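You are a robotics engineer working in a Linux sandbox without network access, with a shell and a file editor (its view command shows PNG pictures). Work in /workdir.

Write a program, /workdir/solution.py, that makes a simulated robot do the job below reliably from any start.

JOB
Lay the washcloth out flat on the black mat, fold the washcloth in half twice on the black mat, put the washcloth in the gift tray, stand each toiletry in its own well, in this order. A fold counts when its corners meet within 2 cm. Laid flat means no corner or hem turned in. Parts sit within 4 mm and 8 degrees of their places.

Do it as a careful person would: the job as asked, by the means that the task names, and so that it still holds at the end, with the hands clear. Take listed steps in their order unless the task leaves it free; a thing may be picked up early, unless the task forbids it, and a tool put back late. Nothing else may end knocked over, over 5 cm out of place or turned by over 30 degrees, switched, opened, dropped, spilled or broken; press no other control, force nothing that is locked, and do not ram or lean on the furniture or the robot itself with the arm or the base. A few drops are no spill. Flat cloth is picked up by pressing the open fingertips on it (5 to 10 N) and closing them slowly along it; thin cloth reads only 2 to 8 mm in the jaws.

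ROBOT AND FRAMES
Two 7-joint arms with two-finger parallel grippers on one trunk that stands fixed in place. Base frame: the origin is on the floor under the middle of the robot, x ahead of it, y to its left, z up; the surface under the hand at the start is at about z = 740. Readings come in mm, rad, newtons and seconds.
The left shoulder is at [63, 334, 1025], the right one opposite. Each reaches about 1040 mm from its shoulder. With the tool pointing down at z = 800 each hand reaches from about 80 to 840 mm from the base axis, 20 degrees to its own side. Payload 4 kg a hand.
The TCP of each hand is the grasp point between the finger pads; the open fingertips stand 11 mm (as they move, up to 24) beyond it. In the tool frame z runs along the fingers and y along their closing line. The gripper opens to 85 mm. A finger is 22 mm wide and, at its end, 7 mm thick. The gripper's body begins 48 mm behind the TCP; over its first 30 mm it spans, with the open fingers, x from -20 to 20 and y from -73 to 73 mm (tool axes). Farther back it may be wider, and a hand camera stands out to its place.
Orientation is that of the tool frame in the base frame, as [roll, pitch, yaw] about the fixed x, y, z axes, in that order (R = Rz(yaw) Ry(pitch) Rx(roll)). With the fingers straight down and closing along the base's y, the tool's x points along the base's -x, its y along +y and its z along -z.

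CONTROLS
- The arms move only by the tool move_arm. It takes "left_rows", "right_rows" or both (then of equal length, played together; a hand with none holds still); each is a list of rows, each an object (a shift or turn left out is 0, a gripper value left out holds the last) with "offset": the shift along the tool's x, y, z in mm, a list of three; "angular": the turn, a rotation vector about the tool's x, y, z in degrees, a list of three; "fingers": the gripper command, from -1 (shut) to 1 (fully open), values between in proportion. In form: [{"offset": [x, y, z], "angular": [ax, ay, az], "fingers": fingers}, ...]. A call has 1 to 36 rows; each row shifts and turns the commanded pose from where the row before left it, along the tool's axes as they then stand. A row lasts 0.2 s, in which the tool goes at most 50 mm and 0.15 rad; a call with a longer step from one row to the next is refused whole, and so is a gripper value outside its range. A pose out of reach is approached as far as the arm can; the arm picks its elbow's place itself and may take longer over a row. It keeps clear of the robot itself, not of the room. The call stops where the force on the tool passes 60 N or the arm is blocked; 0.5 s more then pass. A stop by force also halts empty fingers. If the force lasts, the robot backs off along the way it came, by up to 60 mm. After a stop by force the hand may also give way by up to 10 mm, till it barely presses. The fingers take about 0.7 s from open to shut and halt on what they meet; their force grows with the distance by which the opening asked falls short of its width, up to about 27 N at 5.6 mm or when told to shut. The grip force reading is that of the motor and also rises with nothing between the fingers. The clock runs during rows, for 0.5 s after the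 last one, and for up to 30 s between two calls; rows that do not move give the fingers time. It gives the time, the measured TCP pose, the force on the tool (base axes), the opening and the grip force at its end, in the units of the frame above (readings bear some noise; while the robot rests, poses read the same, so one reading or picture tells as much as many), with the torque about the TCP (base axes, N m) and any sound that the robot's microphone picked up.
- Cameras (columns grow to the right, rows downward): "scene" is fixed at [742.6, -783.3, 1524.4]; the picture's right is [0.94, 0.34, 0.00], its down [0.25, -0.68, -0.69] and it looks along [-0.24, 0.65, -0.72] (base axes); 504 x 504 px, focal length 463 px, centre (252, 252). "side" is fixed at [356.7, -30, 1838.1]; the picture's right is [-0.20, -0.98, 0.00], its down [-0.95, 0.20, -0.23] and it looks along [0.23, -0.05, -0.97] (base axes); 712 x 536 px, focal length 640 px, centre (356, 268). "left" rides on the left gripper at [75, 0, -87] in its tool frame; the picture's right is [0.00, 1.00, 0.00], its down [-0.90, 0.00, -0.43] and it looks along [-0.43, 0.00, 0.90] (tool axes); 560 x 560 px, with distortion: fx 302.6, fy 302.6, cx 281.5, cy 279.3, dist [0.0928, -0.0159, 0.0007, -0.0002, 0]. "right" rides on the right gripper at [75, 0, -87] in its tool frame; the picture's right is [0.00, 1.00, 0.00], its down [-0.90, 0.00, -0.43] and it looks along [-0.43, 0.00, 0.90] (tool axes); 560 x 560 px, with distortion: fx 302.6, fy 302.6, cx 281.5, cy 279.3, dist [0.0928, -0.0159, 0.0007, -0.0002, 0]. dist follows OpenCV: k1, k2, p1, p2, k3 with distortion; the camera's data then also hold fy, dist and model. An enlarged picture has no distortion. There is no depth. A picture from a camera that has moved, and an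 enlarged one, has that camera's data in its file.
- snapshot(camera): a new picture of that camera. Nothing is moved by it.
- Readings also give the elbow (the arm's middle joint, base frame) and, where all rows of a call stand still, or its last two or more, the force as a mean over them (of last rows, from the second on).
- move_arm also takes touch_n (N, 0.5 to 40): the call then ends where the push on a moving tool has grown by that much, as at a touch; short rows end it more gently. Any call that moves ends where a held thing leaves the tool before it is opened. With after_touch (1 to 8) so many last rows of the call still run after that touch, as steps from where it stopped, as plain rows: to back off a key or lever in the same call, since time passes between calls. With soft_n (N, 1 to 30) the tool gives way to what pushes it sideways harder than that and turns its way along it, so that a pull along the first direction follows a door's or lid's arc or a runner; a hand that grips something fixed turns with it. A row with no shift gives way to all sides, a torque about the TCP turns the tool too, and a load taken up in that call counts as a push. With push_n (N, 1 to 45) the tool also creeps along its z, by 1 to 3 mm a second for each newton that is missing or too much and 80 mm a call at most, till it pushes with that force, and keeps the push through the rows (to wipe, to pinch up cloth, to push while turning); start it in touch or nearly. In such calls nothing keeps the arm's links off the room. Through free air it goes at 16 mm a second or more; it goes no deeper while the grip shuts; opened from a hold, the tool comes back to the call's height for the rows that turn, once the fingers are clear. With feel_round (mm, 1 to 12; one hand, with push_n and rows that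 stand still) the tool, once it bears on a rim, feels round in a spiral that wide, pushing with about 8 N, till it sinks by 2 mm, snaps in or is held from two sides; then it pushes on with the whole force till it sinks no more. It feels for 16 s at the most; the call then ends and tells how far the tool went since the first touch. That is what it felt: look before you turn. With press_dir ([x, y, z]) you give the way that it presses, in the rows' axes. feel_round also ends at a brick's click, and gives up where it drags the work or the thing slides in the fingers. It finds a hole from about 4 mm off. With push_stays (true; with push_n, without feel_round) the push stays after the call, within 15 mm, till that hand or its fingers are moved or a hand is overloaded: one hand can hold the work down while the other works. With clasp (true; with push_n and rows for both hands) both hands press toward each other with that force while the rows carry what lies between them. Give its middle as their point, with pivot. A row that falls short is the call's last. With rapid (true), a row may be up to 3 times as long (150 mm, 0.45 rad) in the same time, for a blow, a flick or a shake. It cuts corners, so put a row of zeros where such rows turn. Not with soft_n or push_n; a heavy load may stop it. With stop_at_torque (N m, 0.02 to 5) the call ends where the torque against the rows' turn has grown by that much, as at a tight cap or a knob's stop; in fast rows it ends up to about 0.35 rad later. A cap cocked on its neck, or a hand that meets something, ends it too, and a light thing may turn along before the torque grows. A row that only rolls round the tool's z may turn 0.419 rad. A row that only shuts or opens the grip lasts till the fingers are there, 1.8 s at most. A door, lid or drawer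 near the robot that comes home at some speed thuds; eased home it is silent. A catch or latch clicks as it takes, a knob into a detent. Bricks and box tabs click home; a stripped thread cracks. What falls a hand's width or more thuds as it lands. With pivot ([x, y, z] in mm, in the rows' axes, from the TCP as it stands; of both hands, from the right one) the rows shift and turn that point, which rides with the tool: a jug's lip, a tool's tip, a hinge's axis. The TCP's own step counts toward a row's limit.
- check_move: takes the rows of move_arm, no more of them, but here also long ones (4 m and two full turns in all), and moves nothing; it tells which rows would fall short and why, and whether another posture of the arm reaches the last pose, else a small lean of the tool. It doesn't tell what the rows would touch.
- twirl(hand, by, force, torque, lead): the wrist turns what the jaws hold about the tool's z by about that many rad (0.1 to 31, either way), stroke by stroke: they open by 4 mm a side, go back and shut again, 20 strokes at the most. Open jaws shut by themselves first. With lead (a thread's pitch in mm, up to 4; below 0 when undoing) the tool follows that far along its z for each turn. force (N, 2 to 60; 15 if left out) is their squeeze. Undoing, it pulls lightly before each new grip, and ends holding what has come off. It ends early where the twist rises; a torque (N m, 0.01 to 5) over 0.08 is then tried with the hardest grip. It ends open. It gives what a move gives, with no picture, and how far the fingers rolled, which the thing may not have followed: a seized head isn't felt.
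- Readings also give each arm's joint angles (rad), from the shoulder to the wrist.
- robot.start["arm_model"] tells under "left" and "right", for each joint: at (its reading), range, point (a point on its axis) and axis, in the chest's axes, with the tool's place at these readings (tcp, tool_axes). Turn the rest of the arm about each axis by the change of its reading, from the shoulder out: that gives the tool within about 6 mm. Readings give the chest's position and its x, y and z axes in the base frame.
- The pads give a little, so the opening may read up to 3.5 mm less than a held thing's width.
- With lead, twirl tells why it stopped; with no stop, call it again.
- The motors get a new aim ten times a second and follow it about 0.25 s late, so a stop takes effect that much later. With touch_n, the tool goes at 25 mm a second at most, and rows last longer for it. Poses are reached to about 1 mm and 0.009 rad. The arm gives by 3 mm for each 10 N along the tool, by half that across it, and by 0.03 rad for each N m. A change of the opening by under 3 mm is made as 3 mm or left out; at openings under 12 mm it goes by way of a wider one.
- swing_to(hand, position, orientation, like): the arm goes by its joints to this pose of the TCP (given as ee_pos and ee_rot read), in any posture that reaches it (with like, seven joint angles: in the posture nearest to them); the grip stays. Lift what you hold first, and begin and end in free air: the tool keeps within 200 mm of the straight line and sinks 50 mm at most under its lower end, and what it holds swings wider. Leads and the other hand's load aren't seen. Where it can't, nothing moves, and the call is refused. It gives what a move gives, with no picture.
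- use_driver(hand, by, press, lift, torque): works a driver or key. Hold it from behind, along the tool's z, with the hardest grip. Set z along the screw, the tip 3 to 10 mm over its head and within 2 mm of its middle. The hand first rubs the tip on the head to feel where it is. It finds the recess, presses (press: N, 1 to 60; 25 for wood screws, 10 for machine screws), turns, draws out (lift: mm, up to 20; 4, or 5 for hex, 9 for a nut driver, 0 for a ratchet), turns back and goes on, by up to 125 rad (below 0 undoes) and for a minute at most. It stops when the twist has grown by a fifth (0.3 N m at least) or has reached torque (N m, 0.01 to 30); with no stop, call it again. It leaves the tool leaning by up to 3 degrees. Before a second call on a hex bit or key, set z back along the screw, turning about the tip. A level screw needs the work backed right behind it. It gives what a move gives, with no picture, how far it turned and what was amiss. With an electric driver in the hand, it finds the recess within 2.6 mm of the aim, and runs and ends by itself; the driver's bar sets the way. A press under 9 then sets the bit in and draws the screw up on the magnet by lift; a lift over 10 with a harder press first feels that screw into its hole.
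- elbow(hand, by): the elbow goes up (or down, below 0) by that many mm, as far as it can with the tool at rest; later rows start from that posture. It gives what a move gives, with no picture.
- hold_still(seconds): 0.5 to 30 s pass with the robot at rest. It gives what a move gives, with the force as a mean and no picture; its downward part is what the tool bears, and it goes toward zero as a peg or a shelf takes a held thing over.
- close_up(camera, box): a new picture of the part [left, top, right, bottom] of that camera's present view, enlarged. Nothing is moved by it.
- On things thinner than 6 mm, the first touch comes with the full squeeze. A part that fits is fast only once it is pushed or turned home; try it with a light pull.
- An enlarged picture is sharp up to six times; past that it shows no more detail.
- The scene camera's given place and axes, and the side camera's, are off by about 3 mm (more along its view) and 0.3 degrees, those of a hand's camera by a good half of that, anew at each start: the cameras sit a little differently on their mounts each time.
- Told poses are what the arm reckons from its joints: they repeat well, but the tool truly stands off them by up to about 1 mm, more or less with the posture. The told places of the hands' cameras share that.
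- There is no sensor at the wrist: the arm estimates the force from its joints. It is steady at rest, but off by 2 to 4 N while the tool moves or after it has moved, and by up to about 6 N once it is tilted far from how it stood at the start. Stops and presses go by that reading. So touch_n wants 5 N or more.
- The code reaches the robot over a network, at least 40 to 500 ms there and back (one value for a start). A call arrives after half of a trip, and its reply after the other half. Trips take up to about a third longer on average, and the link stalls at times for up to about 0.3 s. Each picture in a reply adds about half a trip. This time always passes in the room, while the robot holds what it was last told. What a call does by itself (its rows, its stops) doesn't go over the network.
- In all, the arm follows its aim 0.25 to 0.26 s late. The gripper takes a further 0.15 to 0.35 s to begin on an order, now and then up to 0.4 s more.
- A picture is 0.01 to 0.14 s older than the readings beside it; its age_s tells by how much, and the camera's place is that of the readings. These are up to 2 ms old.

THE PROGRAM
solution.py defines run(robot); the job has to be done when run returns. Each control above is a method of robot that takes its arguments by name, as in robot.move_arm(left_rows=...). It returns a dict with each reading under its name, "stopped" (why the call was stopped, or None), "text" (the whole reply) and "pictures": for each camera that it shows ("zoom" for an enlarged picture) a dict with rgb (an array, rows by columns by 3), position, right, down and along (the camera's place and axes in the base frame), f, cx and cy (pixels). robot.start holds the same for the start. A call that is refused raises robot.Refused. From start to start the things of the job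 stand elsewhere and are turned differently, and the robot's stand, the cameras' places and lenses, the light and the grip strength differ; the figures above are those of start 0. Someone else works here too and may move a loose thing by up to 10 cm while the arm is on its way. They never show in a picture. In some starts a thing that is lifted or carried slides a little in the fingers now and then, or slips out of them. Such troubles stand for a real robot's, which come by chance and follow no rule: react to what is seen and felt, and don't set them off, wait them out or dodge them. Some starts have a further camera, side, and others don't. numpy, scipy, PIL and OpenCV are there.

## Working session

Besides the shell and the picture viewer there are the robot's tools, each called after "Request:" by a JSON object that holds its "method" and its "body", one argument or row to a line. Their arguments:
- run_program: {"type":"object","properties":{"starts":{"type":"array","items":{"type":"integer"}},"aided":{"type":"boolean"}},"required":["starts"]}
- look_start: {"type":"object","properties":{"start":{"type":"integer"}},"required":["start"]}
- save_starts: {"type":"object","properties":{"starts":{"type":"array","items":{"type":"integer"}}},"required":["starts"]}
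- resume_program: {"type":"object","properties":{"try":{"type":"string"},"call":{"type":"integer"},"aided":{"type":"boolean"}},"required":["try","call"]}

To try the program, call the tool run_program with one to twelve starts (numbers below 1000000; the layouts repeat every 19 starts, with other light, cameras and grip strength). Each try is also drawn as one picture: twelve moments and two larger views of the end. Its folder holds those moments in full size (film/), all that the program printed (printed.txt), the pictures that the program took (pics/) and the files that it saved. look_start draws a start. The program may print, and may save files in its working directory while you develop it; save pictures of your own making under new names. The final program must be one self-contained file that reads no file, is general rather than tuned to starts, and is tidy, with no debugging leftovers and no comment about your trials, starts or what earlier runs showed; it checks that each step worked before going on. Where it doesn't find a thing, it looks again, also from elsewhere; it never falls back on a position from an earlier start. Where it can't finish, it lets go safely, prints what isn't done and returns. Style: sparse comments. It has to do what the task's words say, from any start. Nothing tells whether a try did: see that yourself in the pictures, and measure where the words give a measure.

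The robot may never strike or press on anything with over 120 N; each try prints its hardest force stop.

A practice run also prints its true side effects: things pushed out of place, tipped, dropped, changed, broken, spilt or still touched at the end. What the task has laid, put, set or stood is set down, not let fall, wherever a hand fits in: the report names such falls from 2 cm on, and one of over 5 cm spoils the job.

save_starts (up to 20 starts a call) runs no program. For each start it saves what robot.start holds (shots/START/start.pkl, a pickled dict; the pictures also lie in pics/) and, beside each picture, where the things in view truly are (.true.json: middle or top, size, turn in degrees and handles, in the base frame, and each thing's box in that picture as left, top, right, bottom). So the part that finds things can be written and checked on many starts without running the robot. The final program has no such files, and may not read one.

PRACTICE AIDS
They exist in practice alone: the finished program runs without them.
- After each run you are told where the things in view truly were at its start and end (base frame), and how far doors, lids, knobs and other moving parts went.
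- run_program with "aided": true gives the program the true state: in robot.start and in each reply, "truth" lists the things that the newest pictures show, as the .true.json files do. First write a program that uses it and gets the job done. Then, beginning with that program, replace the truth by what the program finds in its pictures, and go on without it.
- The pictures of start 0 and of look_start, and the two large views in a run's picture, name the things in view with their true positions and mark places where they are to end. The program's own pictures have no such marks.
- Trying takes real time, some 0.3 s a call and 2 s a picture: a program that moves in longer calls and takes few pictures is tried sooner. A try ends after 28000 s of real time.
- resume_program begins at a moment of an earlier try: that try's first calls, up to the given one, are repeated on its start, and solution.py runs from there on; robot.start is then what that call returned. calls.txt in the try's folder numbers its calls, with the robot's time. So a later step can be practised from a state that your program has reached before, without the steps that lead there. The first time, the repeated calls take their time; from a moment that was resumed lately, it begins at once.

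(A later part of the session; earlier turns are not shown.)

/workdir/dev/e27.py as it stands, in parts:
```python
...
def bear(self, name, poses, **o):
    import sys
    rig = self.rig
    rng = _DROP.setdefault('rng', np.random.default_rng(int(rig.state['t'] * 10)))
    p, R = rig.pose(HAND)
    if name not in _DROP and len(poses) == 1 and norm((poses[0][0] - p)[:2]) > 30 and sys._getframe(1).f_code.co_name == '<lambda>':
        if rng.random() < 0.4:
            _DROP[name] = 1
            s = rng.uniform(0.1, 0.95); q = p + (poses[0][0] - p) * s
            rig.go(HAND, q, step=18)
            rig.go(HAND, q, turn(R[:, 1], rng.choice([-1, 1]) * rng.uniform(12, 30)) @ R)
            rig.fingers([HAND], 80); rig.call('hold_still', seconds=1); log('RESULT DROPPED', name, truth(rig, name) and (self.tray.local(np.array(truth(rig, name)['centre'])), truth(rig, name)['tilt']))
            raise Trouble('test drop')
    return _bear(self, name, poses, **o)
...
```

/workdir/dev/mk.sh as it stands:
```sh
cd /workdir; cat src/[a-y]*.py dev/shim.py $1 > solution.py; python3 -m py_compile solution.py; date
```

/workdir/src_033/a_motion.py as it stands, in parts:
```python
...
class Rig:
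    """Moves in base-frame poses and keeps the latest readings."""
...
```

```bash
cd /workdir; cat src/b_clothvis.py; diff src_033/e_cloth.py src/e_cloth.py | head -150
```

```text
# ---------------------------------------------------------------- seeing the cloth

MAT = vec(360, 380)
MAT_TOP = TABLE + 2
CLOTH = 280.0
CLOTH_TOP = MAT_TOP + 3.5


def chroma(rgb):
    """Log ratios of red and of blue to green."""
    c = np.log(rgb.astype(np.float32) + 4)
    return c[..., 0] - c[..., 1], c[..., 2] - c[..., 1]


def largest(mask):
    labels, n = ndimage.label(mask)
    return labels == 1 + np.argmax(np.bincount(labels.ravel())[1:]) if n else mask


def border(mask):
    found = cv2.findContours(mask.astype(np.uint8), cv2.RETR_EXTERNAL, cv2.CHAIN_APPROX_NONE)[0]
    return max(found, key=cv2.contourArea)[:, 0].astype(float)


def area(outline):
    return cv2.contourArea(outline[:, :2].astype(np.float32), oriented=True)


def balanced(view, blur=0.8):
    """The picture, smoothed, with the colour cast of its grey parts taken out."""
    rgb = cv2.GaussianBlur(view.rgb.astype(np.float32), (0, 0), blur)
    red, blue = chroma(rgb)
    grey = (np.abs(red) < 0.14) & (np.abs(blue) < 0.18) & (rgb.max(2) < 240) & (rgb[..., 1] > 30)
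    if grey.sum() > 500:
        rgb *= np.exp(-vec(np.median(red[grey]), 0, np.median(blue[grey]))).astype(np.float32)
    return rgb


def pink_mask(view):
    rgb = balanced(view)
    red, blue = chroma(rgb)
    excess = rgb[..., 0] - rgb[..., 1]
    core = largest(ndimage.binary_opening((red > 0.18) & (blue > -0.03) & (blue < 0.75 * red) & (excess > 20)))
    if core.sum() < 150:
        return None
    pale = (rgb[..., 0] > 190) & (excess > 16) & (blue > 0.015)
    mask = (excess > 0.42 * np.median(excess[core])) & (red > 0.12) & (blue > -0.14) | pale
    return ndimage.binary_fill_holes(ndimage.binary_propagation(core & mask, mask=mask))


def cloth_outline(view, z):
    """The cloth's outline on the plane at height z: anticlockwise, a point for each millimetre."""
    mask = pink_mask(view)
    if mask is None:
        return None
    line = view.on_plane(ndimage.gaussian_filter1d(border(mask), 1.0, axis=0, mode='wrap'), z)
    line = line if area(line) > 0 else line[::-1]
    line = np.vstack([line, line[:1]])
    run = np.r_[0, np.cumsum(np.linalg.norm(np.diff(line, axis=0), axis=1))]
    if not 100 < run[-1] < 4000:
        return None
    return np.column_stack([np.interp(np.arange(int(run[-1])), run, line[:, k]) for k in range(3)])


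def middle(outline):
    m = cv2.moments(outline[:, :2].astype(np.float32))
    return vec(m['m10'] / m['m00'], m['m01'] / m['m00'], outline[0, 2])


class Corner:
    """A sharp, roughly square tip of an outline."""

    def __init__(self, outline, index):
        self.score = 0.0
        sides, anchors, self.lengths = [], [], []
        for way in (1, -1):
            run = outline[(index + way * np.arange(260)) % len(outline)]
            anchor = run[4:17].mean(0)
            side = unit(run[11:17].mean(0) - run[4:10].mean(0))
            chords = run[8:] - run[:-8]
            bent = chords[4:] @ side < 0.8 * np.linalg.norm(chords[4:], axis=1)
            self.lengths.append(8 + (np.argmax(bent) if bent.any() else len(bent)))
            sides.append(side)
            anchors.append(anchor)
        self.sides = sides
        self.angle = np.degrees(np.arccos(np.clip(sides[0] @ sides[1], -1, 1)))
        self.inward = unit(sides[0] + sides[1])
        along = np.linalg.lstsq(np.column_stack([sides[0], -sides[1]]), anchors[1] - anchors[0], rcond=None)[0]
        self.point = anchors[0] + along[0] * sides[0]
        half = np.radians(self.angle / 2)
        self.radius = norm(self.point - outline[index]) * np.sin(half) / max(1 - np.sin(half), 0.05)


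def bends(outline, span, least):
    ahead, behind = np.roll(outline, -span, 0) - outline, outline - np.roll(outline, span, 0)
    bend = np.degrees(np.arctan2(np.cross(behind, ahead)[:, 2], (ahead * behind).sum(1)))
    return np.flatnonzero((bend > least) & (bend == ndimage.maximum_filter1d(bend, 3 * span, mode='wrap')))


def sharp_corners(outline):
    found = [Corner(outline, i) for i in bends(outline, 7, 45)]
    return [c for c in found if 55 < c.angle < 112 and c.radius < 6.5]


def meet(origins, directions):
    """The point nearest to several rays, and by how much they miss it."""
    across = [np.eye(3) - np.outer(d, d) for d in map(unit, directions)]
    point = np.linalg.solve(sum(across), sum(A @ o for A, o in zip(across, origins)))
    return point, max(norm(A @ (point - o)) for A, o in zip(across, origins))


def lying_corners(views, z):
    """Corners seen from two places, with their true heights, the most open first."""
    outlines = [cloth_outline(view, z) for view in views]
    if any(outline is None for outline in outlines):
        return []
    first, second = map(sharp_corners, outlines)
    found = []
    for a in first:
        for b in second:
            if norm(a.point - b.point) < 12 and a.inward @ b.inward > 0.9:
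                origins = [view.origin for view in views]
                point, miss = meet(origins, [a.point - origins[0], b.point - origins[1]])
                if miss < 2.5:
                    best = max(a, b, key=lambda c: min(c.lengths))
                    best.height = point[2] - z
                    best.point = at(point, z)
                    best.score = (min(70, *best.lengths) + 0.1 * min(100, max(best.lengths))
                                  - 4 * max(0, abs(best.height) - 4) - 1.5 * max(0, abs(a.angle + b.angle - 180) / 2 - 8)
                                  - 6 * max(0, (a.radius + b.radius) / 2 - 3.5))
                    found.append(best)
    return sorted(found, key=lambda c: -c.score)


def box_round(points):
    """The centre, the two sides and the turn (within 45 degrees) of the smallest rectangle round the points."""
    centre, sides, yaw = cv2.minAreaRect(points[:, :2].astype(np.float32))
    if abs(wrap(yaw, 180)) > 45:
        sides = sides[::-1]
    return vec(*centre, points[0, 2]), vec(*sides), wrap(yaw, 90)


def mat_box(view):
    """The rectangle round the dark patch that the cloth lies on."""
    rgb = balanced(view, 1.2)
    red, blue = chroma(rgb)
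    clear = np.broadcast_to(np.arange(len(rgb))[:, None] < view.centre[1] + 0.12 * view.focal[1], red.shape)
    grey = (np.abs(red) < 0.2) & (np.abs(blue) < 0.22) & clear
    level = cv2.threshold(np.uint8(16 * np.sqrt(rgb[..., 1][grey])), 0, 255, cv2.THRESH_OTSU)[0]
    dark = grey & (16 * np.sqrt(rgb[..., 1]) < level)
    cloth = pink_mask(view)
    if cloth is not None:
        dark |= ndimage.binary_dilation(cloth, iterations=3) & clear
    patch = largest(ndimage.binary_opening(ndimage.binary_fill_holes(dark), iterations=4))
    patch &= grey
    if patch.sum() < 2000:
        return None
    return box_round(view.on_plane(cv2.convexHull(np.argwhere(patch)[:, ::-1].astype(np.int32))[:, 0], MAT_TOP))


def flat_corners(outline):
    """The four corners, from the far left one anticlockwise, if the outline is that of the cloth lying flat."""
    centre, sides, yaw = box_round(outline)
    if np.abs(sides - CLOTH).max() > 18:
        return None
    tips = [int(np.argmax(outline @ toward(yaw + a))) for a in (45, 135, 225, 315)]
    points = outline[tips]
    spans = np.linalg.norm(points - np.roll(points, 1, 0), axis=1)
    diagonals = np.linalg.norm(points[:2] - points[2:], axis=1) / np.sqrt(2)
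    log('FLAT', area(outline) / CLOTH ** 2, spans, diagonals)  # DEV
    if area(outline) < 0.92 * CLOTH ** 2 or spans.min() < CLOTH - 32 or diagonals.min() < CLOTH - 19:
        return None
    corners = [Corner(outline, tip) for tip in tips]
    for corner, point in zip(corners, points):
        corner.inward = unit(centre - point)
        corner.point = point
    return corners


def outer_corner(outline, way):
    """The corner, toward `way`, of a square that just takes in the tips of all layers there."""
    axes = np.array([toward(way - 45), toward(way + 45)])
    tip = outline[np.argmax(outline @ toward(way))]
    near = outline[np.linalg.norm(outline - tip, axis=1) < 35]
    return tip + ((near - tip) @ axes.T).max(0) @ axes


def jutting_tip(outline, outer, direction):
    """The point of the outline near `outer` that lies farthest in this direction."""
    beyond = np.maximum(np.linalg.norm(outline - outer, axis=1) - 30, 0)
    return outline[np.argmax(outline @ unit(direction) - beyond)]


def extent(*points):
    """The greatest distance between any two of the points, seen from above."""
    return spatial.distance.pdist(np.array(points)[:, :2]).max()


def top_corner(view, outer, way):
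    """The top layer's corner: the innermost place near `outer` from which two edges run off squarely."""
    half = 150
    steps = np.arange(-half, half + 1) / 2
    grid = outer - toward(way) * 40 + steps[:, None, None] * toward(way - 45) + steps[:, None] * toward(way + 45)
    light = np.log(view.sample(view.rgb.astype(np.float32).mean(2), grid) + 10)
    light = np.clip(light - np.median(light[half - 40:half, half - 40:half]), -0.4, 0.4)

    def edges(image):
        slope = ndimage.gaussian_filter(image, (1.5, 3), (1, 0)) - ndimage.gaussian_filter(image, (6, 3), (1, 0))
        return slope / (1.5 * np.median(np.abs(slope[half - 70:half, half - 70:half])) + 1e-5)

    def rays(image, slant):
        M = cv2.getRotationMatrix2D((half, half), slant, 1)
        turned = cv2.warpAffine(image, M, image.shape, borderMode=cv2.BORDER_REPLICATE)
        run = ndimage.uniform_filter1d(np.clip(edges(turned), -5, 5), 49, 1, origin=24)
        return cv2.warpAffine(np.abs(run), M, image.shape, flags=cv2.INTER_LINEAR | cv2.WARP_INVERSE_MAP)

    def crest(image, i, j):
        profile = np.abs(edges(image)[i - 1:i + 24, j - 20:j - 8].mean(1))
        peaks = (profile == ndimage.maximum_filter1d(profile, 9)) & (profile > 3)
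        return i - 1 + np.argmax(peaks) if peaks.any() else i + 4

    first, second = (np.max([rays(image, slant) for slant in range(-24, 25, 3)], 0) for image in (light, light.T))
    found = half - 30 + np.argwhere(np.minimum(first, second.T)[half - 30:half + 75, half - 30:half + 75] > 3.1)
    if not len(found):
        return None
    i, j = found[np.argmin(found.sum(1))]
    return grid[crest(light, i, j), crest(light.T, j, i)]


def looks_folded(outline):
    sides = box_round(outline)[1]
    return sides.min() < 0.65 * CLOTH and area(outline) > 0.83 * sides.prod()


def well_inside(outline, way, depth=32):
    """The point that lies farthest toward `way` among those well within the outline."""
    contour = outline[::3, :2].astype(np.float32)
    grid = np.array(list(itertools.product(*(np.arange(low, high, 6.0) for low, high in zip(contour.min(0), contour.max(0))))))
    depths = np.array([cv2.pointPolygonTest(contour, tuple(map(float, point)), True) for point in grid])
    deep = grid[depths >= min(depth, depths.max())]
    return at(deep[np.argmax(deep @ toward(way)[:2])], CLOTH_TOP)


def blunt_corners(outline, known):
    """The outline's other tips: folds, and corners that are crumpled or lie on each other."""
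    found = []
    for index in bends(outline, 22, 40):
        tip = Corner(outline, index)
        tip.point = outline[index]
        tip.inward = unit(outline[index - 60] + outline[(index + 60) % len(outline)] - 2 * tip.point)
        if all(norm(tip.point - corner.point) > 25 for corner in known):
            found.append(tip)
    return found


def side_pairs(outline, corners):
    """Pairs of corners that a straight side joins, with a merit: over 100 where it is a whole edge."""
    place = {c: np.argmin(np.linalg.norm(outline - c.point, axis=1)) for c in corners}
    pairs = []
    for a, b in itertools.permutations(corners, 2):
        run, chord = (place[b] - place[a]) % len(outline), b.point - a.point
        if (CLOTH - 50 < run < CLOTH + 40 and 185 < norm(chord) < CLOTH + 10 and min(a.score, b.score) > 42
                and min(a.sides[0] @ unit(chord), -b.sides[1] @ unit(chord)) > 0.5):
            pairs.append((100 + min(a.score, b.score) + 0.2 * norm(chord) - 0.3 * abs(run - CLOTH), a, b))
        elif 175 < norm(chord) < CLOTH + 30 and run < 1.12 * norm(chord):
            pairs.append((0.5 * (a.score + b.score) - 0.2 * abs(run - CLOTH + 10), a, b))
    return sorted(pairs, key=lambda pair: -pair[0])
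357c357
<         for attempt in range(16):
---
>         for attempt in range(24):
397c397
<         """Looks down on stacked corners; gives the top one, and the corner of a square round them all."""
---
>         """Looks down on stacked corners; gives the top one, the corner of a square round them all, and the outline."""
405c405
<         return outer if top is None else top, outer
---
>         return outer if top is None else top, outer, outline
426c426
<     def true_up(self, bottom, way, lead):
---
>     def true_up(self, bottom, ahead, way, lead):
430c430,432
<             top = self.layers('left', bottom, way)[0]
---
>             top, outer, outline = self.layers('left', bottom, way)
>             if (bottom - outer) @ ahead > 8:
>                 top = at(jutting_tip(outline, outer, toward(way) - ahead * 1.5), bottom[2])
431a434
>             stack(self.rig, 'f1up %d %d' % tuple(miss[:2]), heading(ahead))  # DEV
434c437,439
<             self.stroke({'left': (top - toward(way) * 28, miss + unit(miss))}, MAT_TOP + 9)
---
>             # Pushing would raise a ruck, so a corner that went too far is pulled back from near the crease.
>             spot = top - toward(way) * 28 + ahead * 65 * (miss @ ahead > 6)
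>             self.stroke({'left': (spot, miss + unit(miss))}, MAT_TOP + 9 - 0.7 * strokes)
452,463c457,461
<     def measure(self, hand, outline):
<         """The top corner of the twice folded cloth, the shift that would centre it, and the spread of all four."""
<         yaw = box_round(outline)[2]
<         ahead, left = toward(yaw), toward(yaw + 90)
<         top, outer = self.layers(hand, outer_corner(outline, yaw + 135) + UP * 9, yaw + 135)
<         # The bottom corner may be hidden, but it lies a known length from each crease.
<         jut = 2 * (top - outer_corner(outline, yaw + 225)) @ left - (CLOTH - 14)
<         lag = (outer_corner(outline, yaw + 45) - top) @ ahead - (CLOTH / 2 - 4)
<         bottom = top - left * jut + ahead * lag
<         spread = spatial.distance.pdist([top, outer, bottom]).max()
<         stack(self.rig, 'f2 %s seen %d jut %d lag %d' % (hand, spread, jut, lag), yaw)  # DEV
<         return top, ahead * 0.7 * ((outer - top) @ ahead + 7) - left * (jut + 2), spread
---
>     def stacked(self, hand, outline):
>         """The top corner of the twice folded cloth, then the tips of the layers that show below it."""
>         way = box_round(outline)[2] + 135
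>         top, outer, edge = self.layers(hand, outer_corner(outline, way) + UP * 9, way)
>         return np.array([top] + [jutting_tip(edge, outer, toward(way + a)) for a in (-28, 0, 28)])
475c473
<             self.true_up(end, yaw + way, left * lead)
---
>             self.true_up(end, toward(yaw), yaw + way, left * lead)
479,481c477,482
<             top, miss, spread = self.measure('left', outline)
<             if not 5 < norm(miss) < 35 or strokes == 3:
<                 return outline, spread
---
>             tips = self.stacked('left', outline)
>             juts = (tips - ends[0]) @ left
>             miss = toward(yaw) * 0.8 * (4 - (tips[0] - ends[0]) @ toward(yaw)) + left * 0.65 * (5 - juts[0] - juts.max())
>             stack(self.rig, 'f2 left seen %d jut %d lag %d' % (extent(*tips, ends[0]), juts[0], juts.max()), yaw)  # DEV
>             if not 4.5 < norm(miss) < 35 or strokes == 3:
>                 return outline, extent(*tips, ends[0])
483c484
<             self.stroke({'left': (top - toward(yaw + 135) * 32, miss)}, MAT_TOP + 16)
---
>             self.stroke({'left': (tips[0] - toward(yaw + 135) * 32, miss)}, MAT_TOP + 16)
516c517,523
<         return self.measure('right', outline)[2]
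---
>         yaw = box_round(outline)[2]
>         ahead, left, tips = toward(yaw), toward(yaw + 90), self.stacked('right', outline)
>         # The bottom corner may be hidden, but it lies a known length from each crease.
>         jut = 2 * (tips[0] - outer_corner(outline, yaw + 225)) @ left - (CLOTH - 14)
>         lag = (outer_corner(outline, yaw + 45) - tips[0]) @ ahead - (CLOTH / 2 - 5)
>         stack(self.rig, 'f2 right seen %d jut %d lag %d' % (extent(*tips, tips[0] - left * jut + ahead * lag), jut, lag), yaw)  # DEV
>         return extent(*tips, tips[0] - left * jut + ahead * lag)
```

```bash
cd /workdir; cp dev/e27.py dev/e29.py; cat >> dev/e29.py <<'E'
_call = Rig.call
def call(self, name, **a):
    if self.state['t'] > 1350: raise RuntimeError('time cap')
    return _call(self, name, **a)
Rig.call = call
E
sed -i 's/rng.random() < 0.4/rng.random() < 0.33/' dev/e29.py; sh dev/mk.sh dev/e29.py
```

```text
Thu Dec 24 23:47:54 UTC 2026
```

Request:
{"method": "run_program", "body": {
  "starts": [75,76,77,78,79,81,83,84,85,86,90,93],
  "aided": true
}}

```text
start 75: the program ran to its end; ended at 631 s after 401 calls; force stops 0; side effects: none; picture: runs/035_start75/film.png
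truly, at the start (base frame, mm): washcloth middle [534.0, 263.0, 765.0], its own corners [[516.0, 331.0, 749.0], [484.0, 236.0, 745.0], [597.0, 136.0, 745.0], [567.0, 349.0, 747.0]], 32% lying open; black mat top [551.0, 230.0, 742.0], turned -90.0 degrees; gift tray top [486.0, -90.0, 746.0], turned -90.0 degrees; toner bottle middle [786.0, -234.0, 785.0], turned -65.0 degrees; cream jar middle [815.0, -311.0, 760.0], turned -129.0 degrees; soap carton middle [636.0, -281.0, 765.0], turned 126.0 degrees; serum bottle middle [537.0, -354.0, 778.0], turned 2.0 degrees; balm stick middle [394.0, -300.0, 771.0], turned -176.0 degrees; gift tray middle [526.0, -90.0, 758.0], turned -90.0 degrees; purple colour pan middle [496.0, -420.0, 744.0], turned -103.0 degrees; pink colour pan middle [416.0, -420.0, 744.0], turned -96.0 degrees; gold grid middle [646.0, -405.0, 744.0], turned -87.0 degrees; blue colour pan middle [476.0, -485.0, 744.0], turned -103.0 degrees; cream colour pan middle [536.0, -485.0, 744.0], turned -81.0 degrees; brown colour pan middle [416.0, -485.0, 744.0], turned -93.0 degrees; leaflet middle [886.0, 173.0, 873.0], turned -82.0 degrees
truly, at the end (base frame, mm): washcloth middle [482.0, -86.0, 759.0], its own corners [[401.0, -32.0, 756.0], [415.0, -33.0, 749.0], [406.0, -44.0, 771.0], [403.0, -33.0, 767.0]], 26% lying open; black mat top [551.0, 230.0, 742.0], turned -90.0 degrees; gift tray top [483.0, -90.0, 746.0], turned -90.0 degrees; toner bottle middle [614.0, -9.0, 803.0], turned -25.0 degrees; cream jar middle [616.0, -59.0, 778.0], turned -68.0 degrees; soap carton middle [615.0, -104.0, 783.0], turned 90.0 degrees; serum bottle middle [615.0, -141.0, 796.0], turned -175.0 degrees; balm stick middle [615.0, -175.0, 789.0], turned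 -176.0 degrees; gift tray middle [523.0, -90.0, 758.0], turned -90.0 degrees; leaflet middle [886.0, 173.0, 873.0], turned -82.0 degrees; gold grid middle [646.0, -405.0, 744.0], turned -87.0 degrees
truly, parts that move: palette lid turns from 0 (shut) to 112 (open) degrees: 112 at the start, 112 to 112 on the way, 112 at the end

start 76: the program ran to its end; ended at 653 s after 434 calls; force stops 0; side effects: none; picture: runs/035_start76/film.png
truly, at the start (base frame, mm): washcloth middle [533.0, 50.0, 768.0], its own corners [[538.0, 116.0, 749.0], [492.0, 31.0, 745.0], [572.0, -81.0, 745.0], [579.0, 120.0, 745.0]], 29% lying open; gift tray top [486.0, -240.0, 746.0], turned -90.0 degrees; toner bottle middle [477.0, -466.0, 785.0], turned 88.0 degrees; cream jar middle [679.0, -408.0, 760.0], turned 4.0 degrees; soap carton middle [774.0, -454.0, 765.0], turned -64.0 degrees; serum bottle middle [480.0, -380.0, 778.0], turned -102.0 degrees; balm stick middle [390.0, -376.0, 771.0], turned -16.0 degrees; gift tray middle [526.0, -240.0, 758.0], turned -90.0 degrees; purple colour pan middle [496.0, -570.0, 744.0], turned -103.0 degrees; pink colour pan middle [416.0, -570.0, 744.0], turned -96.0 degrees; gold grid middle [646.0, -555.0, 744.0], turned -87.0 degrees; cream colour pan middle [536.0, -635.0, 744.0], turned -81.0 degrees; blue colour pan middle [476.0, -635.0, 744.0], turned -103.0 degrees; brown colour pan middle [416.0, -635.0, 744.0], turned -93.0 degrees
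truly, at the end (base frame, mm): washcloth middle [494.0, -230.0, 759.0], its own corners [[422.0, -167.0, 754.0], [424.0, -162.0, 761.0], [422.0, -177.0, 765.0], [428.0, -171.0, 749.0]], 26% lying open; black mat top [551.0, 80.0, 742.0], turned -90.0 degrees; gift tray top [486.0, -240.0, 746.0], turned -90.0 degrees; toner bottle middle [618.0, -161.0, 803.0], turned 86.0 degrees; cream jar middle [618.0, -209.0, 778.0], turned -69.0 degrees; soap carton middle [618.0, -255.0, 783.0], turned 90.0 degrees; serum bottle middle [617.0, -291.0, 796.0], turned -97.0 degrees; balm stick middle [618.0, -325.0, 789.0], turned -16.0 degrees; gift tray middle [526.0, -240.0, 758.0], turned -90.0 degrees; leaflet middle [898.0, -168.0, 873.0], turned -88.0 degrees; gold grid middle [646.0, -555.0, 744.0], turned -87.0 degrees
truly, parts that move: palette lid turns from 0 (shut) to 112 (open) degrees: 112 at the start, 112 to 112 on the way, 112 at the end

start 77: the program ran to its end; ended at 1289 s after 678 calls; force stops 0; side effects: none; picture: runs/035_start77/film.png
truly, at the start (base frame, mm): washcloth middle [576.0, 190.0, 766.0], its own corners [[586.0, 261.0, 747.0], [526.0, 189.0, 745.0], [583.0, 50.0, 745.0], [648.0, 261.0, 746.0]], 31% lying open; black mat top [601.0, 180.0, 742.0], turned -90.0 degrees; gift tray top [536.0, -140.0, 746.0], turned -90.0 degrees; toner bottle middle [617.0, -302.0, 785.0], turned 92.0 degrees; cream jar middle [513.0, -308.0, 760.0], turned -114.0 degrees; soap carton middle [725.0, -294.0, 765.0], turned 96.0 degrees; serum bottle middle [579.0, -401.0, 778.0], turned -59.0 degrees; balm stick middle [406.0, -239.0, 771.0], turned -130.0 degrees; gift tray middle [576.0, -140.0, 758.0], turned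 -90.0 degrees; pink colour pan middle [466.0, -470.0, 744.0], turned -96.0 degrees; purple colour pan middle [546.0, -470.0, 744.0], turned -103.0 degrees; brown colour pan middle [466.0, -535.0, 744.0], turned -93.0 degrees; blue colour pan middle [526.0, -535.0, 744.0], turned -103.0 degrees; gold grid middle [696.0, -455.0, 744.0], turned -87.0 degrees; cream colour pan middle [586.0, -535.0, 744.0], turned -81.0 degrees; leaflet middle [947.0, 66.0, 873.0], turned -87.0 degrees
truly, at the end (base frame, mm): washcloth middle [536.0, -142.0, 759.0], its own corners [[466.0, -92.0, 771.0], [466.0, -80.0, 749.0], [462.0, -81.0, 754.0], [467.0, -77.0, 759.0]], 26% lying open; black mat top [601.0, 180.0, 742.0], turned -90.0 degrees; gift tray top [536.0, -140.0, 746.0], turned -90.0 degrees; toner bottle middle [668.0, -61.0, 803.0], turned -112.0 degrees; cream jar middle [668.0, -109.0, 778.0], turned -109.0 degrees; soap carton middle [668.0, -155.0, 783.0], turned 90.0 degrees; serum bottle middle [668.0, -191.0, 796.0], turned -128.0 degrees; balm stick middle [667.0, -225.0, 789.0], turned 154.0 degrees; gift tray middle [576.0, -140.0, 758.0], turned -90.0 degrees; leaflet middle [947.0, 66.0, 873.0], turned -87.0 degrees; gold grid middle [696.0, -455.0, 744.0], turned -87.0 degrees
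truly, parts that move: palette lid turns from 0 (shut) to 112 (open) degrees: 112 at the start, 112 to 112 on the way, 112 at the end

start 78: the program ran to its end; ended at 872 s after 526 calls; force stops 0; side effects: none; picture: runs/035_start78/film.png
truly, at the start (base frame, mm): washcloth middle [501.0, 269.0, 763.0], its own corners [[520.0, 338.0, 749.0], [444.0, 276.0, 745.0], [480.0, 128.0, 745.0], [575.0, 330.0, 746.0]], 33% lying open; black mat top [451.0, 230.0, 742.0], turned -90.0 degrees; gift tray top [386.0, -90.0, 746.0], turned -90.0 degrees; toner bottle middle [297.0, -328.0, 785.0], turned -130.0 degrees; cream jar middle [354.0, -260.0, 760.0], turned 64.0 degrees; soap carton middle [692.0, -146.0, 765.0], turned -69.0 degrees; serum bottle middle [442.0, -349.0, 778.0], turned 68.0 degrees; balm stick middle [410.0, -301.0, 771.0], turned 113.0 degrees; gift tray middle [426.0, -90.0, 758.0], turned -90.0 degrees; leaflet middle [802.0, 196.0, 873.0], turned -94.0 degrees; purple colour pan middle [396.0, -420.0, 744.0], turned -103.0 degrees; gold grid middle [546.0, -405.0, 744.0], turned -87.0 degrees; pink colour pan middle [316.0, -420.0, 744.0], turned -96.0 degrees; cream colour pan middle [436.0, -485.0, 744.0], turned -81.0 degrees; blue colour pan middle [376.0, -485.0, 744.0], turned -103.0 degrees
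truly, at the end (base frame, mm): washcloth middle [386.0, -84.0, 758.0], its own corners [[319.0, -14.0, 761.0], [319.0, -27.0, 770.0], [318.0, -24.0, 749.0], [314.0, -20.0, 756.0]], 26% lying open; black mat top [451.0, 230.0, 742.0], turned -90.0 degrees; gift tray top [386.0, -90.0, 746.0], turned -90.0 degrees; toner bottle middle [517.0, -11.0, 803.0], turned 140.0 degrees; cream jar middle [517.0, -59.0, 778.0], turned -135.0 degrees; soap carton middle [517.0, -105.0, 783.0], turned 90.0 degrees; serum bottle middle [517.0, -142.0, 796.0], turned 99.0 degrees; balm stick middle [517.0, -175.0, 789.0], turned 171.0 degrees; gift tray middle [426.0, -90.0, 758.0], turned -90.0 degrees; leaflet middle [802.0, 196.0, 873.0], turned -94.0 degrees; gold grid middle [542.0, -406.0, 744.0], turned -88.0 degrees
truly, parts that move: palette lid turns from 0 (shut) to 112 (open) degrees: 112 at the start, 112 to 112 on the way, 112 at the end

start 79: the program ran to its end; ended at 874 s after 452 calls; force stops 0; side effects: none; picture: runs/035_start79/film.png
truly, at the start (base frame, mm): washcloth middle [501.0, 239.0, 765.0], its own corners [[497.0, 315.0, 748.0], [459.0, 228.0, 746.0], [568.0, 123.0, 745.0], [553.0, 322.0, 746.0]], 28% lying open; black mat top [451.0, 230.0, 742.0], turned -90.0 degrees; gift tray top [386.0, -90.0, 746.0], turned -90.0 degrees; toner bottle middle [650.0, -179.0, 785.0], turned -135.0 degrees; cream jar middle [343.0, -292.0, 760.0], turned -41.0 degrees; soap carton middle [671.0, -268.0, 765.0], turned -175.0 degrees; serum bottle middle [533.0, -269.0, 778.0], turned -79.0 degrees; balm stick middle [411.0, -309.0, 771.0], turned 94.0 degrees; gold grid middle [546.0, -405.0, 744.0], turned -87.0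 degrees; gift tray middle [426.0, -90.0, 758.0], turned -90.0 degrees; purple colour pan middle [396.0, -420.0, 744.0], turned -103.0 degrees; leaflet middle [775.0, 94.0, 873.0], turned -98.0 degrees; pink colour pan middle [316.0, -420.0, 744.0], turned -96.0 degrees; cream colour pan middle [436.0, -485.0, 744.0], turned -81.0 degrees; blue colour pan middle [376.0, -485.0, 744.0], turned -103.0 degrees; brown colour pan middle [316.0, -485.0, 744.0], turned -93.0 degrees
truly, at the end (base frame, mm): washcloth middle [381.0, -81.0, 759.0], its own corners [[309.0, -31.0, 749.0], [309.0, -28.0, 767.0], [303.0, -23.0, 761.0], [303.0, -24.0, 755.0]], 26% lying open; black mat top [451.0, 230.0, 742.0], turned -90.0 degrees; gift tray top [386.0, -90.0, 746.0], turned -90.0 degrees; toner bottle middle [517.0, -10.0, 803.0], turned 154.0 degrees; cream jar middle [517.0, -59.0, 778.0], turned -131.0 degrees; soap carton middle [517.0, -105.0, 783.0], turned 90.0 degrees; serum bottle middle [518.0, -142.0, 796.0], turned -79.0 degrees; balm stick middle [518.0, -176.0, 789.0], turned -79.0 degrees; gift tray middle [426.0, -90.0, 758.0], turned -90.0 degrees; leaflet middle [775.0, 94.0, 873.0], turned -98.0 degrees; gold grid middle [546.0, -405.0, 744.0], turned -87.0 degrees
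truly, parts that move: palette lid turns from 0 (shut) to 112 (open) degrees: 112 at the start, 112 to 112 on the way, 112 at the end

start 81: the program ran to its end; ended at 507 s after 327 calls; force stops 0; side effects: none; picture: runs/035_start81/film.png
truly, at the start (base frame, mm): washcloth middle [518.0, 142.0, 765.0], its own corners [[485.0, 211.0, 746.0], [474.0, 114.0, 745.0], [591.0, 26.0, 745.0], [545.0, 230.0, 745.0]], 31% lying open; black mat top [501.0, 130.0, 742.0], turned -90.0 degrees; gift tray top [436.0, -190.0, 746.0], turned -90.0 degrees; toner bottle middle [685.0, -280.0, 785.0], turned -20.0 degrees; cream jar middle [513.0, -350.0, 760.0], turned -135.0 degrees; soap carton middle [614.0, -343.0, 765.0], turned -57.0 degrees; serum bottle middle [420.0, -334.0, 778.0], turned 65.0 degrees; balm stick middle [558.0, -408.0, 771.0], turned 38.0 degrees; gift tray middle [476.0, -190.0, 758.0], turned -90.0 degrees; purple colour pan middle [446.0, -520.0, 744.0], turned -103.0 degrees; gold grid middle [596.0, -505.0, 744.0], turned -87.0 degrees; pink colour pan middle [366.0, -520.0, 744.0], turned -96.0 degrees; cream colour pan middle [486.0, -585.0, 744.0], turned -81.0 degrees; blue colour pan middle [426.0, -585.0, 744.0], turned -103.0 degrees; brown colour pan middle [366.0, -585.0, 744.0], turned -93.0 degrees; palette lid middle [631.0, -720.0, 839.0], turned to 112.0 degrees (shut 0.0, open 112.0)
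truly, at the end (base frame, mm): washcloth middle [433.0, -176.0, 759.0], its own corners [[356.0, -123.0, 754.0], [358.0, -115.0, 760.0], [356.0, -131.0, 766.0], [362.0, -123.0, 749.0]], 26% lying open; black mat top [501.0, 130.0, 742.0], turned -90.0 degrees; gift tray top [434.0, -180.0, 746.0], turned -91.0 degrees; toner bottle middle [568.0, -102.0, 803.0], turned 23.0 degrees; cream jar middle [566.0, -151.0, 778.0], turned -136.0 degrees; soap carton middle [566.0, -197.0, 783.0], turned -92.0 degrees; serum bottle middle [565.0, -233.0, 796.0], turned 47.0 degrees; balm stick middle [565.0, -267.0, 789.0], turned -108.0 degrees; gift tray middle [474.0, -180.0, 758.0], turned -91.0 degrees; leaflet middle [811.0, 56.0, 873.0], turned -88.0 degrees; gold grid middle [596.0, -505.0, 744.0], turned -87.0 degrees
truly, parts that move: palette lid turns from 0 (shut) to 112 (open) degrees: 112 at the start, 112 to 112 on the way, 112 at the end

start 83: the program ran to its end; ended at 623 s after 345 calls; force stops 0; side effects: none; picture: runs/035_start83/film.png
truly, at the start (base frame, mm): washcloth middle [492.0, 203.0, 764.0], its own corners [[474.0, 267.0, 748.0], [444.0, 173.0, 745.0], [570.0, 78.0, 745.0], [498.0, 285.0, 745.0]], 32% lying open; black mat top [451.0, 230.0, 742.0], turned -90.0 degrees; gift tray top [386.0, -90.0, 746.0], turned -90.0 degrees; toner bottle middle [282.0, -262.0, 785.0], turned 91.0 degrees; cream jar middle [346.0, -250.0, 760.0], turned -7.0 degrees; soap carton middle [670.0, -317.0, 765.0], turned 141.0 degrees; serum bottle middle [448.0, -238.0, 778.0], turned 36.0 degrees; balm stick middle [493.0, -302.0, 771.0], turned -54.0 degrees; leaflet middle [794.0, 164.0, 873.0], turned -86.0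 degrees; gift tray middle [426.0, -90.0, 758.0], turned -90.0 degrees; gold grid middle [546.0, -405.0, 744.0], turned -87.0 degrees; purple colour pan middle [396.0, -420.0, 744.0], turned -103.0 degrees; pink colour pan middle [316.0, -420.0, 744.0], turned -96.0 degrees; cream colour pan middle [436.0, -485.0, 744.0], turned -81.0 degrees; blue colour pan middle [376.0, -485.0, 744.0], turned -103.0 degrees
truly, at the end (base frame, mm): washcloth middle [383.0, -90.0, 759.0], its own corners [[306.0, -31.0, 753.0], [312.0, -24.0, 760.0], [312.0, -37.0, 766.0], [318.0, -32.0, 749.0]], 26% lying open; black mat top [451.0, 230.0, 742.0], turned -90.0 degrees; gift tray top [386.0, -90.0, 746.0], turned -90.0 degrees; toner bottle middle [518.0, -10.0, 803.0], turned -9.0 degrees; cream jar middle [518.0, -59.0, 778.0], turned -7.0 degrees; soap carton middle [518.0, -103.0, 783.0], turned 90.0 degrees; serum bottle middle [517.0, -141.0, 796.0], turned -154.0 degrees; balm stick middle [518.0, -175.0, 789.0], turned -54.0 degrees; gift tray middle [426.0, -90.0, 758.0], turned -90.0 degrees; leaflet middle [794.0, 164.0, 873.0], turned -86.0 degrees; gold grid middle [546.0, -405.0, 744.0], turned -87.0 degrees
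truly, parts that move: palette lid turns from 0 (shut) to 112 (open) degrees: 112 at the start, 112 to 112 on the way, 112 at the end

start 84: the program ran to its end; ended at 1039 s after 610 calls; force stops 0; side effects: none; picture: runs/035_start84/film.png
truly, at the start (base frame, mm): washcloth middle [484.0, 289.0, 764.0], its own corners [[480.0, 367.0, 747.0], [429.0, 281.0, 745.0], [505.0, 151.0, 745.0], [536.0, 363.0, 747.0]], 32% lying open; black mat top [451.0, 230.0, 742.0], turned -90.0 degrees; gift tray top [386.0, -90.0, 746.0], turned -90.0 degrees; toner bottle middle [467.0, -268.0, 785.0], turned 56.0 degrees; cream jar middle [404.0, -242.0, 760.0], turned -92.0 degrees; soap carton middle [531.0, -282.0, 765.0], turned -87.0 degrees; serum bottle middle [326.0, -232.0, 778.0], turned 111.0 degrees; balm stick middle [258.0, -150.0, 771.0], turned -139.0 degrees; gift tray middle [426.0, -90.0, 758.0], turned -90.0 degrees; gold grid middle [546.0, -405.0, 744.0], turned -87.0 degrees; purple colour pan middle [396.0, -420.0, 744.0], turned -103.0 degrees; cream colour pan middle [436.0, -485.0, 744.0], turned -81.0 degrees; pink colour pan middle [316.0, -420.0, 744.0], turned -96.0 degrees; leaflet middle [781.0, -19.0, 873.0], turned -81.0 degrees; blue colour pan middle [376.0, -485.0, 744.0], turned -103.0 degrees; palette lid middle [581.0, -620.0, 839.0], turned to 112.0 degrees (shut 0.0, open 112.0)
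truly, at the end (base frame, mm): washcloth middle [386.0, -87.0, 759.0], its own corners [[311.0, -40.0, 773.0], [316.0, -28.0, 749.0], [312.0, -29.0, 753.0], [317.0, -25.0, 763.0]], 26% lying open; black mat top [451.0, 230.0, 742.0], turned -90.0 degrees; gift tray top [386.0, -90.0, 746.0], turned -90.0 degrees; toner bottle middle [518.0, -11.0, 803.0], turned 61.0 degrees; cream jar middle [518.0, -59.0, 778.0], turned -87.0 degrees; soap carton middle [518.0, -104.0, 783.0], turned -90.0 degrees; serum bottle middle [484.0, -208.0, 778.0], turned 121.0 degrees; balm stick middle [518.0, -176.0, 789.0], turned 101.0 degrees; gift tray middle [426.0, -90.0, 758.0], turned -90.0 degrees; leaflet middle [781.0, -19.0, 873.0], turned -81.0 degrees; gold grid middle [546.0, -405.0, 744.0], turned -87.0 degrees
truly, parts that move: palette lid turns from 0 (shut) to 112 (open) degrees: 112 at the start, 112 to 112 on the way, 112 at the end
Not done: standing the toiletries in their wells (not in their wells: serum bottle).

start 85: the program ran to its end; ended at 840 s after 507 calls; force stops 0; side effects: none; picture: runs/035_start85/film.png
truly, at the start (base frame, mm): washcloth middle [415.0, 148.0, 765.0], its own corners [[424.0, 221.0, 747.0], [366.0, 146.0, 745.0], [422.0, 9.0, 745.0], [471.0, 216.0, 746.0]], 30% lying open; black mat top [401.0, 130.0, 742.0], turned -90.0 degrees; gift tray top [336.0, -190.0, 746.0], turned -90.0 degrees; toner bottle middle [516.0, -361.0, 785.0], turned 14.0 degrees; cream jar middle [597.0, -346.0, 760.0], turned 91.0 degrees; soap carton middle [428.0, -331.0, 765.0], turned 112.0 degrees; serum bottle middle [291.0, -330.0, 778.0], turned 180.0 degrees; balm stick middle [205.0, -227.0, 771.0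], turned -97.0 degrees; gold grid middle [496.0, -505.0, 744.0], turned -87.0 degrees; gift tray middle [376.0, -190.0, 758.0], turned -90.0 degrees; purple colour pan middle [346.0, -520.0, 744.0], turned -103.0 degrees; leaflet middle [739.0, -102.0, 873.0], turned -88.0 degrees; cream colour pan middle [386.0, -585.0, 744.0], turned -81.0 degrees; palette lid middle [531.0, -720.0, 839.0], turned to 112.0 degrees (shut 0.0, open 112.0); blue colour pan middle [326.0, -585.0, 744.0], turned -103.0 degrees
truly, at the end (base frame, mm): washcloth middle [343.0, -191.0, 759.0], its own corners [[283.0, -126.0, 766.0], [280.0, -131.0, 749.0], [276.0, -122.0, 755.0], [285.0, -114.0, 756.0]], 27% lying open; black mat top [401.0, 130.0, 742.0], turned -90.0 degrees; gift tray top [336.0, -190.0, 746.0], turned -90.0 degrees; toner bottle middle [467.0, -110.0, 803.0], turned 14.0 degrees; cream jar middle [467.0, -160.0, 778.0], turned 151.0 degrees; soap carton middle [468.0, -204.0, 783.0], turned 90.0 degrees; serum bottle middle [468.0, -242.0, 796.0], turned -178.0 degrees; balm stick middle [467.0, -275.0, 789.0], turned 155.0 degrees; gift tray middle [376.0, -190.0, 758.0], turned -90.0 degrees; leaflet middle [739.0, -102.0, 873.0], turned -88.0 degrees; gold grid middle [496.0, -505.0, 744.0], turned -87.0 degrees
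truly, parts that move: palette lid turns from 0 (shut) to 112 (open) degrees: 112 at the start, 112 to 112 on the way, 112 at the end

start 86: the program ran to its end; ended at 706 s after 452 calls; force stops 0; side effects: none; picture: runs/035_start86/film.png
truly, at the start (base frame, mm): washcloth middle [476.0, 184.0, 764.0], its own corners [[496.0, 254.0, 747.0], [422.0, 189.0, 745.0], [458.0, 44.0, 745.0], [544.0, 244.0, 745.0]], 32% lying open; black mat top [451.0, 180.0, 742.0], turned -90.0 degrees; gift tray top [386.0, -140.0, 746.0], turned -90.0 degrees; toner bottle middle [620.0, -207.0, 785.0], turned -123.0 degrees; cream jar middle [518.0, -318.0, 760.0], turned -49.0 degrees; soap carton middle [367.0, -320.0, 765.0], turned -112.0 degrees; serum bottle middle [439.0, -338.0, 778.0], turned 18.0 degrees; balm stick middle [411.0, -405.0, 771.0], turned 147.0 degrees; leaflet middle [769.0, 59.0, 873.0], turned -102.0 degrees; gift tray middle [426.0, -140.0, 758.0], turned -90.0 degrees; gold grid middle [546.0, -455.0, 744.0], turned -87.0 degrees; purple colour pan middle [396.0, -470.0, 744.0], turned -103.0 degrees; pink colour pan middle [316.0, -470.0, 744.0], turned -96.0 degrees; cream colour pan middle [436.0, -535.0, 744.0], turned -81.0 degrees; blue colour pan middle [376.0, -535.0, 744.0], turned -103.0 degrees
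truly, at the end (base frame, mm): washcloth middle [385.0, -138.0, 759.0], its own corners [[316.0, -74.0, 754.0], [316.0, -73.0, 760.0], [316.0, -83.0, 767.0], [318.0, -77.0, 749.0]], 26% lying open; black mat top [451.0, 180.0, 742.0], turned -90.0 degrees; gift tray top [385.0, -140.0, 746.0], turned -90.0 degrees; toner bottle middle [517.0, -60.0, 803.0], turned -56.0 degrees; cream jar middle [517.0, -108.0, 778.0], turned -20.0 degrees; soap carton middle [517.0, -154.0, 783.0], turned 90.0 degrees; serum bottle middle [517.0, -191.0, 796.0], turned 27.0 degrees; balm stick middle [517.0, -224.0, 789.0], turned 50.0 degrees; gift tray middle [425.0, -140.0, 758.0], turned -90.0 degrees; leaflet middle [769.0, 59.0, 873.0], turned -102.0 degrees; gold grid middle [546.0, -455.0, 744.0], turned -87.0 degrees
truly, parts that move: palette lid turns from 0 (shut) to 112 (open) degrees: 112 at the start, 112 to 112 on the way, 112 at the end

start 90: the program ran to its end; ended at 885 s after 481 calls; force stops 0; side effects: none; picture: runs/035_start90/film.png
truly, at the start (base frame, mm): washcloth middle [628.0, 76.0, 766.0], its own corners [[604.0, 142.0, 747.0], [590.0, 43.0, 745.0], [702.0, -39.0, 745.0], [647.0, 159.0, 745.0]], 29% lying open; black mat top [651.0, 30.0, 742.0], turned -90.0 degrees; gift tray top [586.0, -290.0, 746.0], turned -90.0 degrees; toner bottle middle [814.0, -437.0, 785.0], turned 176.0 degrees; cream jar middle [531.0, -436.0, 760.0], turned 12.0 degrees; soap carton middle [607.0, -533.0, 765.0], turned 80.0 degrees; serum bottle middle [682.0, -447.0, 778.0], turned -49.0 degrees; balm stick middle [530.0, -523.0, 771.0], turned 48.0 degrees; pink colour pan middle [516.0, -620.0, 744.0], turned -96.0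 degrees; purple colour pan middle [596.0, -620.0, 744.0], turned -103.0 degrees; brown colour pan middle [516.0, -685.0, 744.0], turned -93.0 degrees; blue colour pan middle [576.0, -685.0, 744.0], turned -103.0 degrees; cream colour pan middle [636.0, -685.0, 744.0], turned -81.0 degrees; gold grid middle [746.0, -605.0, 744.0], turned -87.0 degrees; gift tray middle [626.0, -290.0, 758.0], turned -90.0 degrees; palette case middle [672.0, -820.0, 754.0], turned -90.0 degrees
truly, at the end (base frame, mm): washcloth middle [587.0, -293.0, 760.0], its own corners [[516.0, -240.0, 769.0], [522.0, -227.0, 749.0], [516.0, -238.0, 755.0], [515.0, -230.0, 758.0]], 25% lying open; black mat top [651.0, 30.0, 742.0], turned -90.0 degrees; gift tray top [586.0, -290.0, 746.0], turned -90.0 degrees; toner bottle middle [718.0, -209.0, 803.0], turned -123.0 degrees; cream jar middle [718.0, -258.0, 778.0], turned 12.0 degrees; soap carton middle [718.0, -304.0, 783.0], turned 90.0 degrees; serum bottle middle [718.0, -340.0, 796.0], turned -48.0 degrees; balm stick middle [719.0, -375.0, 789.0], turned 46.0 degrees; gift tray middle [626.0, -290.0, 758.0], turned -90.0 degrees; leaflet middle [970.0, -202.0, 873.0], turned -88.0 degrees; gold grid middle [746.0, -605.0, 744.0], turned -87.0 degrees
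truly, parts that move: palette lid turns from 0 (shut) to 112 (open) degrees: 112 at the start, 112 to 112 on the way, 112 at the end

start 93: the program ran to its end; ended at 929 s after 490 calls; force stops 0; side effects: none; picture: runs/035_start93/film.png
truly, at the start (base frame, mm): washcloth middle [471.0, 199.0, 765.0], its own corners [[484.0, 272.0, 747.0], [421.0, 198.0, 745.0], [475.0, 59.0, 745.0], [526.0, 265.0, 745.0]], 30% lying open; black mat top [451.0, 180.0, 742.0], turned -90.0 degrees; gift tray top [386.0, -140.0, 746.0], turned -90.0 degrees; toner bottle middle [611.0, -224.0, 785.0], turned 88.0 degrees; cream jar middle [655.0, -354.0, 760.0], turned -11.0 degrees; soap carton middle [311.0, -393.0, 765.0], turned 78.0 degrees; serum bottle middle [584.0, -332.0, 778.0], turned -8.0 degrees; balm stick middle [323.0, -301.0, 771.0], turned -100.0 degrees; leaflet middle [750.0, 51.0, 873.0], turned -95.0 degrees; purple colour pan middle [396.0, -470.0, 744.0], turned -103.0 degrees; gold grid middle [546.0, -455.0, 744.0], turned -87.0 degrees; pink colour pan middle [316.0, -470.0, 744.0], turned -96.0 degrees; gift tray middle [426.0, -140.0, 758.0], turned -90.0 degrees; cream colour pan middle [436.0, -535.0, 744.0], turned -81.0 degrees; blue colour pan middle [376.0, -535.0, 744.0], turned -103.0 degrees; brown colour pan middle [316.0, -535.0, 744.0], turned -93.0 degrees
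truly, at the end (base frame, mm): washcloth middle [387.0, -137.0, 760.0], its own corners [[315.0, -80.0, 754.0], [318.0, -68.0, 760.0], [318.0, -78.0, 766.0], [319.0, -83.0, 749.0]], 26% lying open; black mat top [451.0, 180.0, 742.0], turned -90.0 degrees; gift tray top [386.0, -140.0, 746.0], turned -90.0 degrees; toner bottle middle [518.0, -60.0, 803.0], turned -174.0 degrees; cream jar middle [517.0, -108.0, 778.0], turned 49.0 degrees; soap carton middle [311.0, -393.0, 765.0], turned 78.0 degrees; serum bottle middle [517.0, -191.0, 796.0], turned -8.0 degrees; balm stick middle [517.0, -225.0, 789.0], turned 172.0 degrees; gift tray middle [426.0, -140.0, 758.0], turned -90.0 degrees; leaflet middle [750.0, 51.0, 873.0], turned -95.0 degrees; gold grid middle [546.0, -455.0, 744.0], turned -87.0 degrees
truly, parts that move: palette lid turns from 0 (shut) to 112 (open) degrees: 112 at the start, 112 to 112 on the way, 112 at the end
Not done: standing the toiletries in their wells (not in their wells: soap carton).
```

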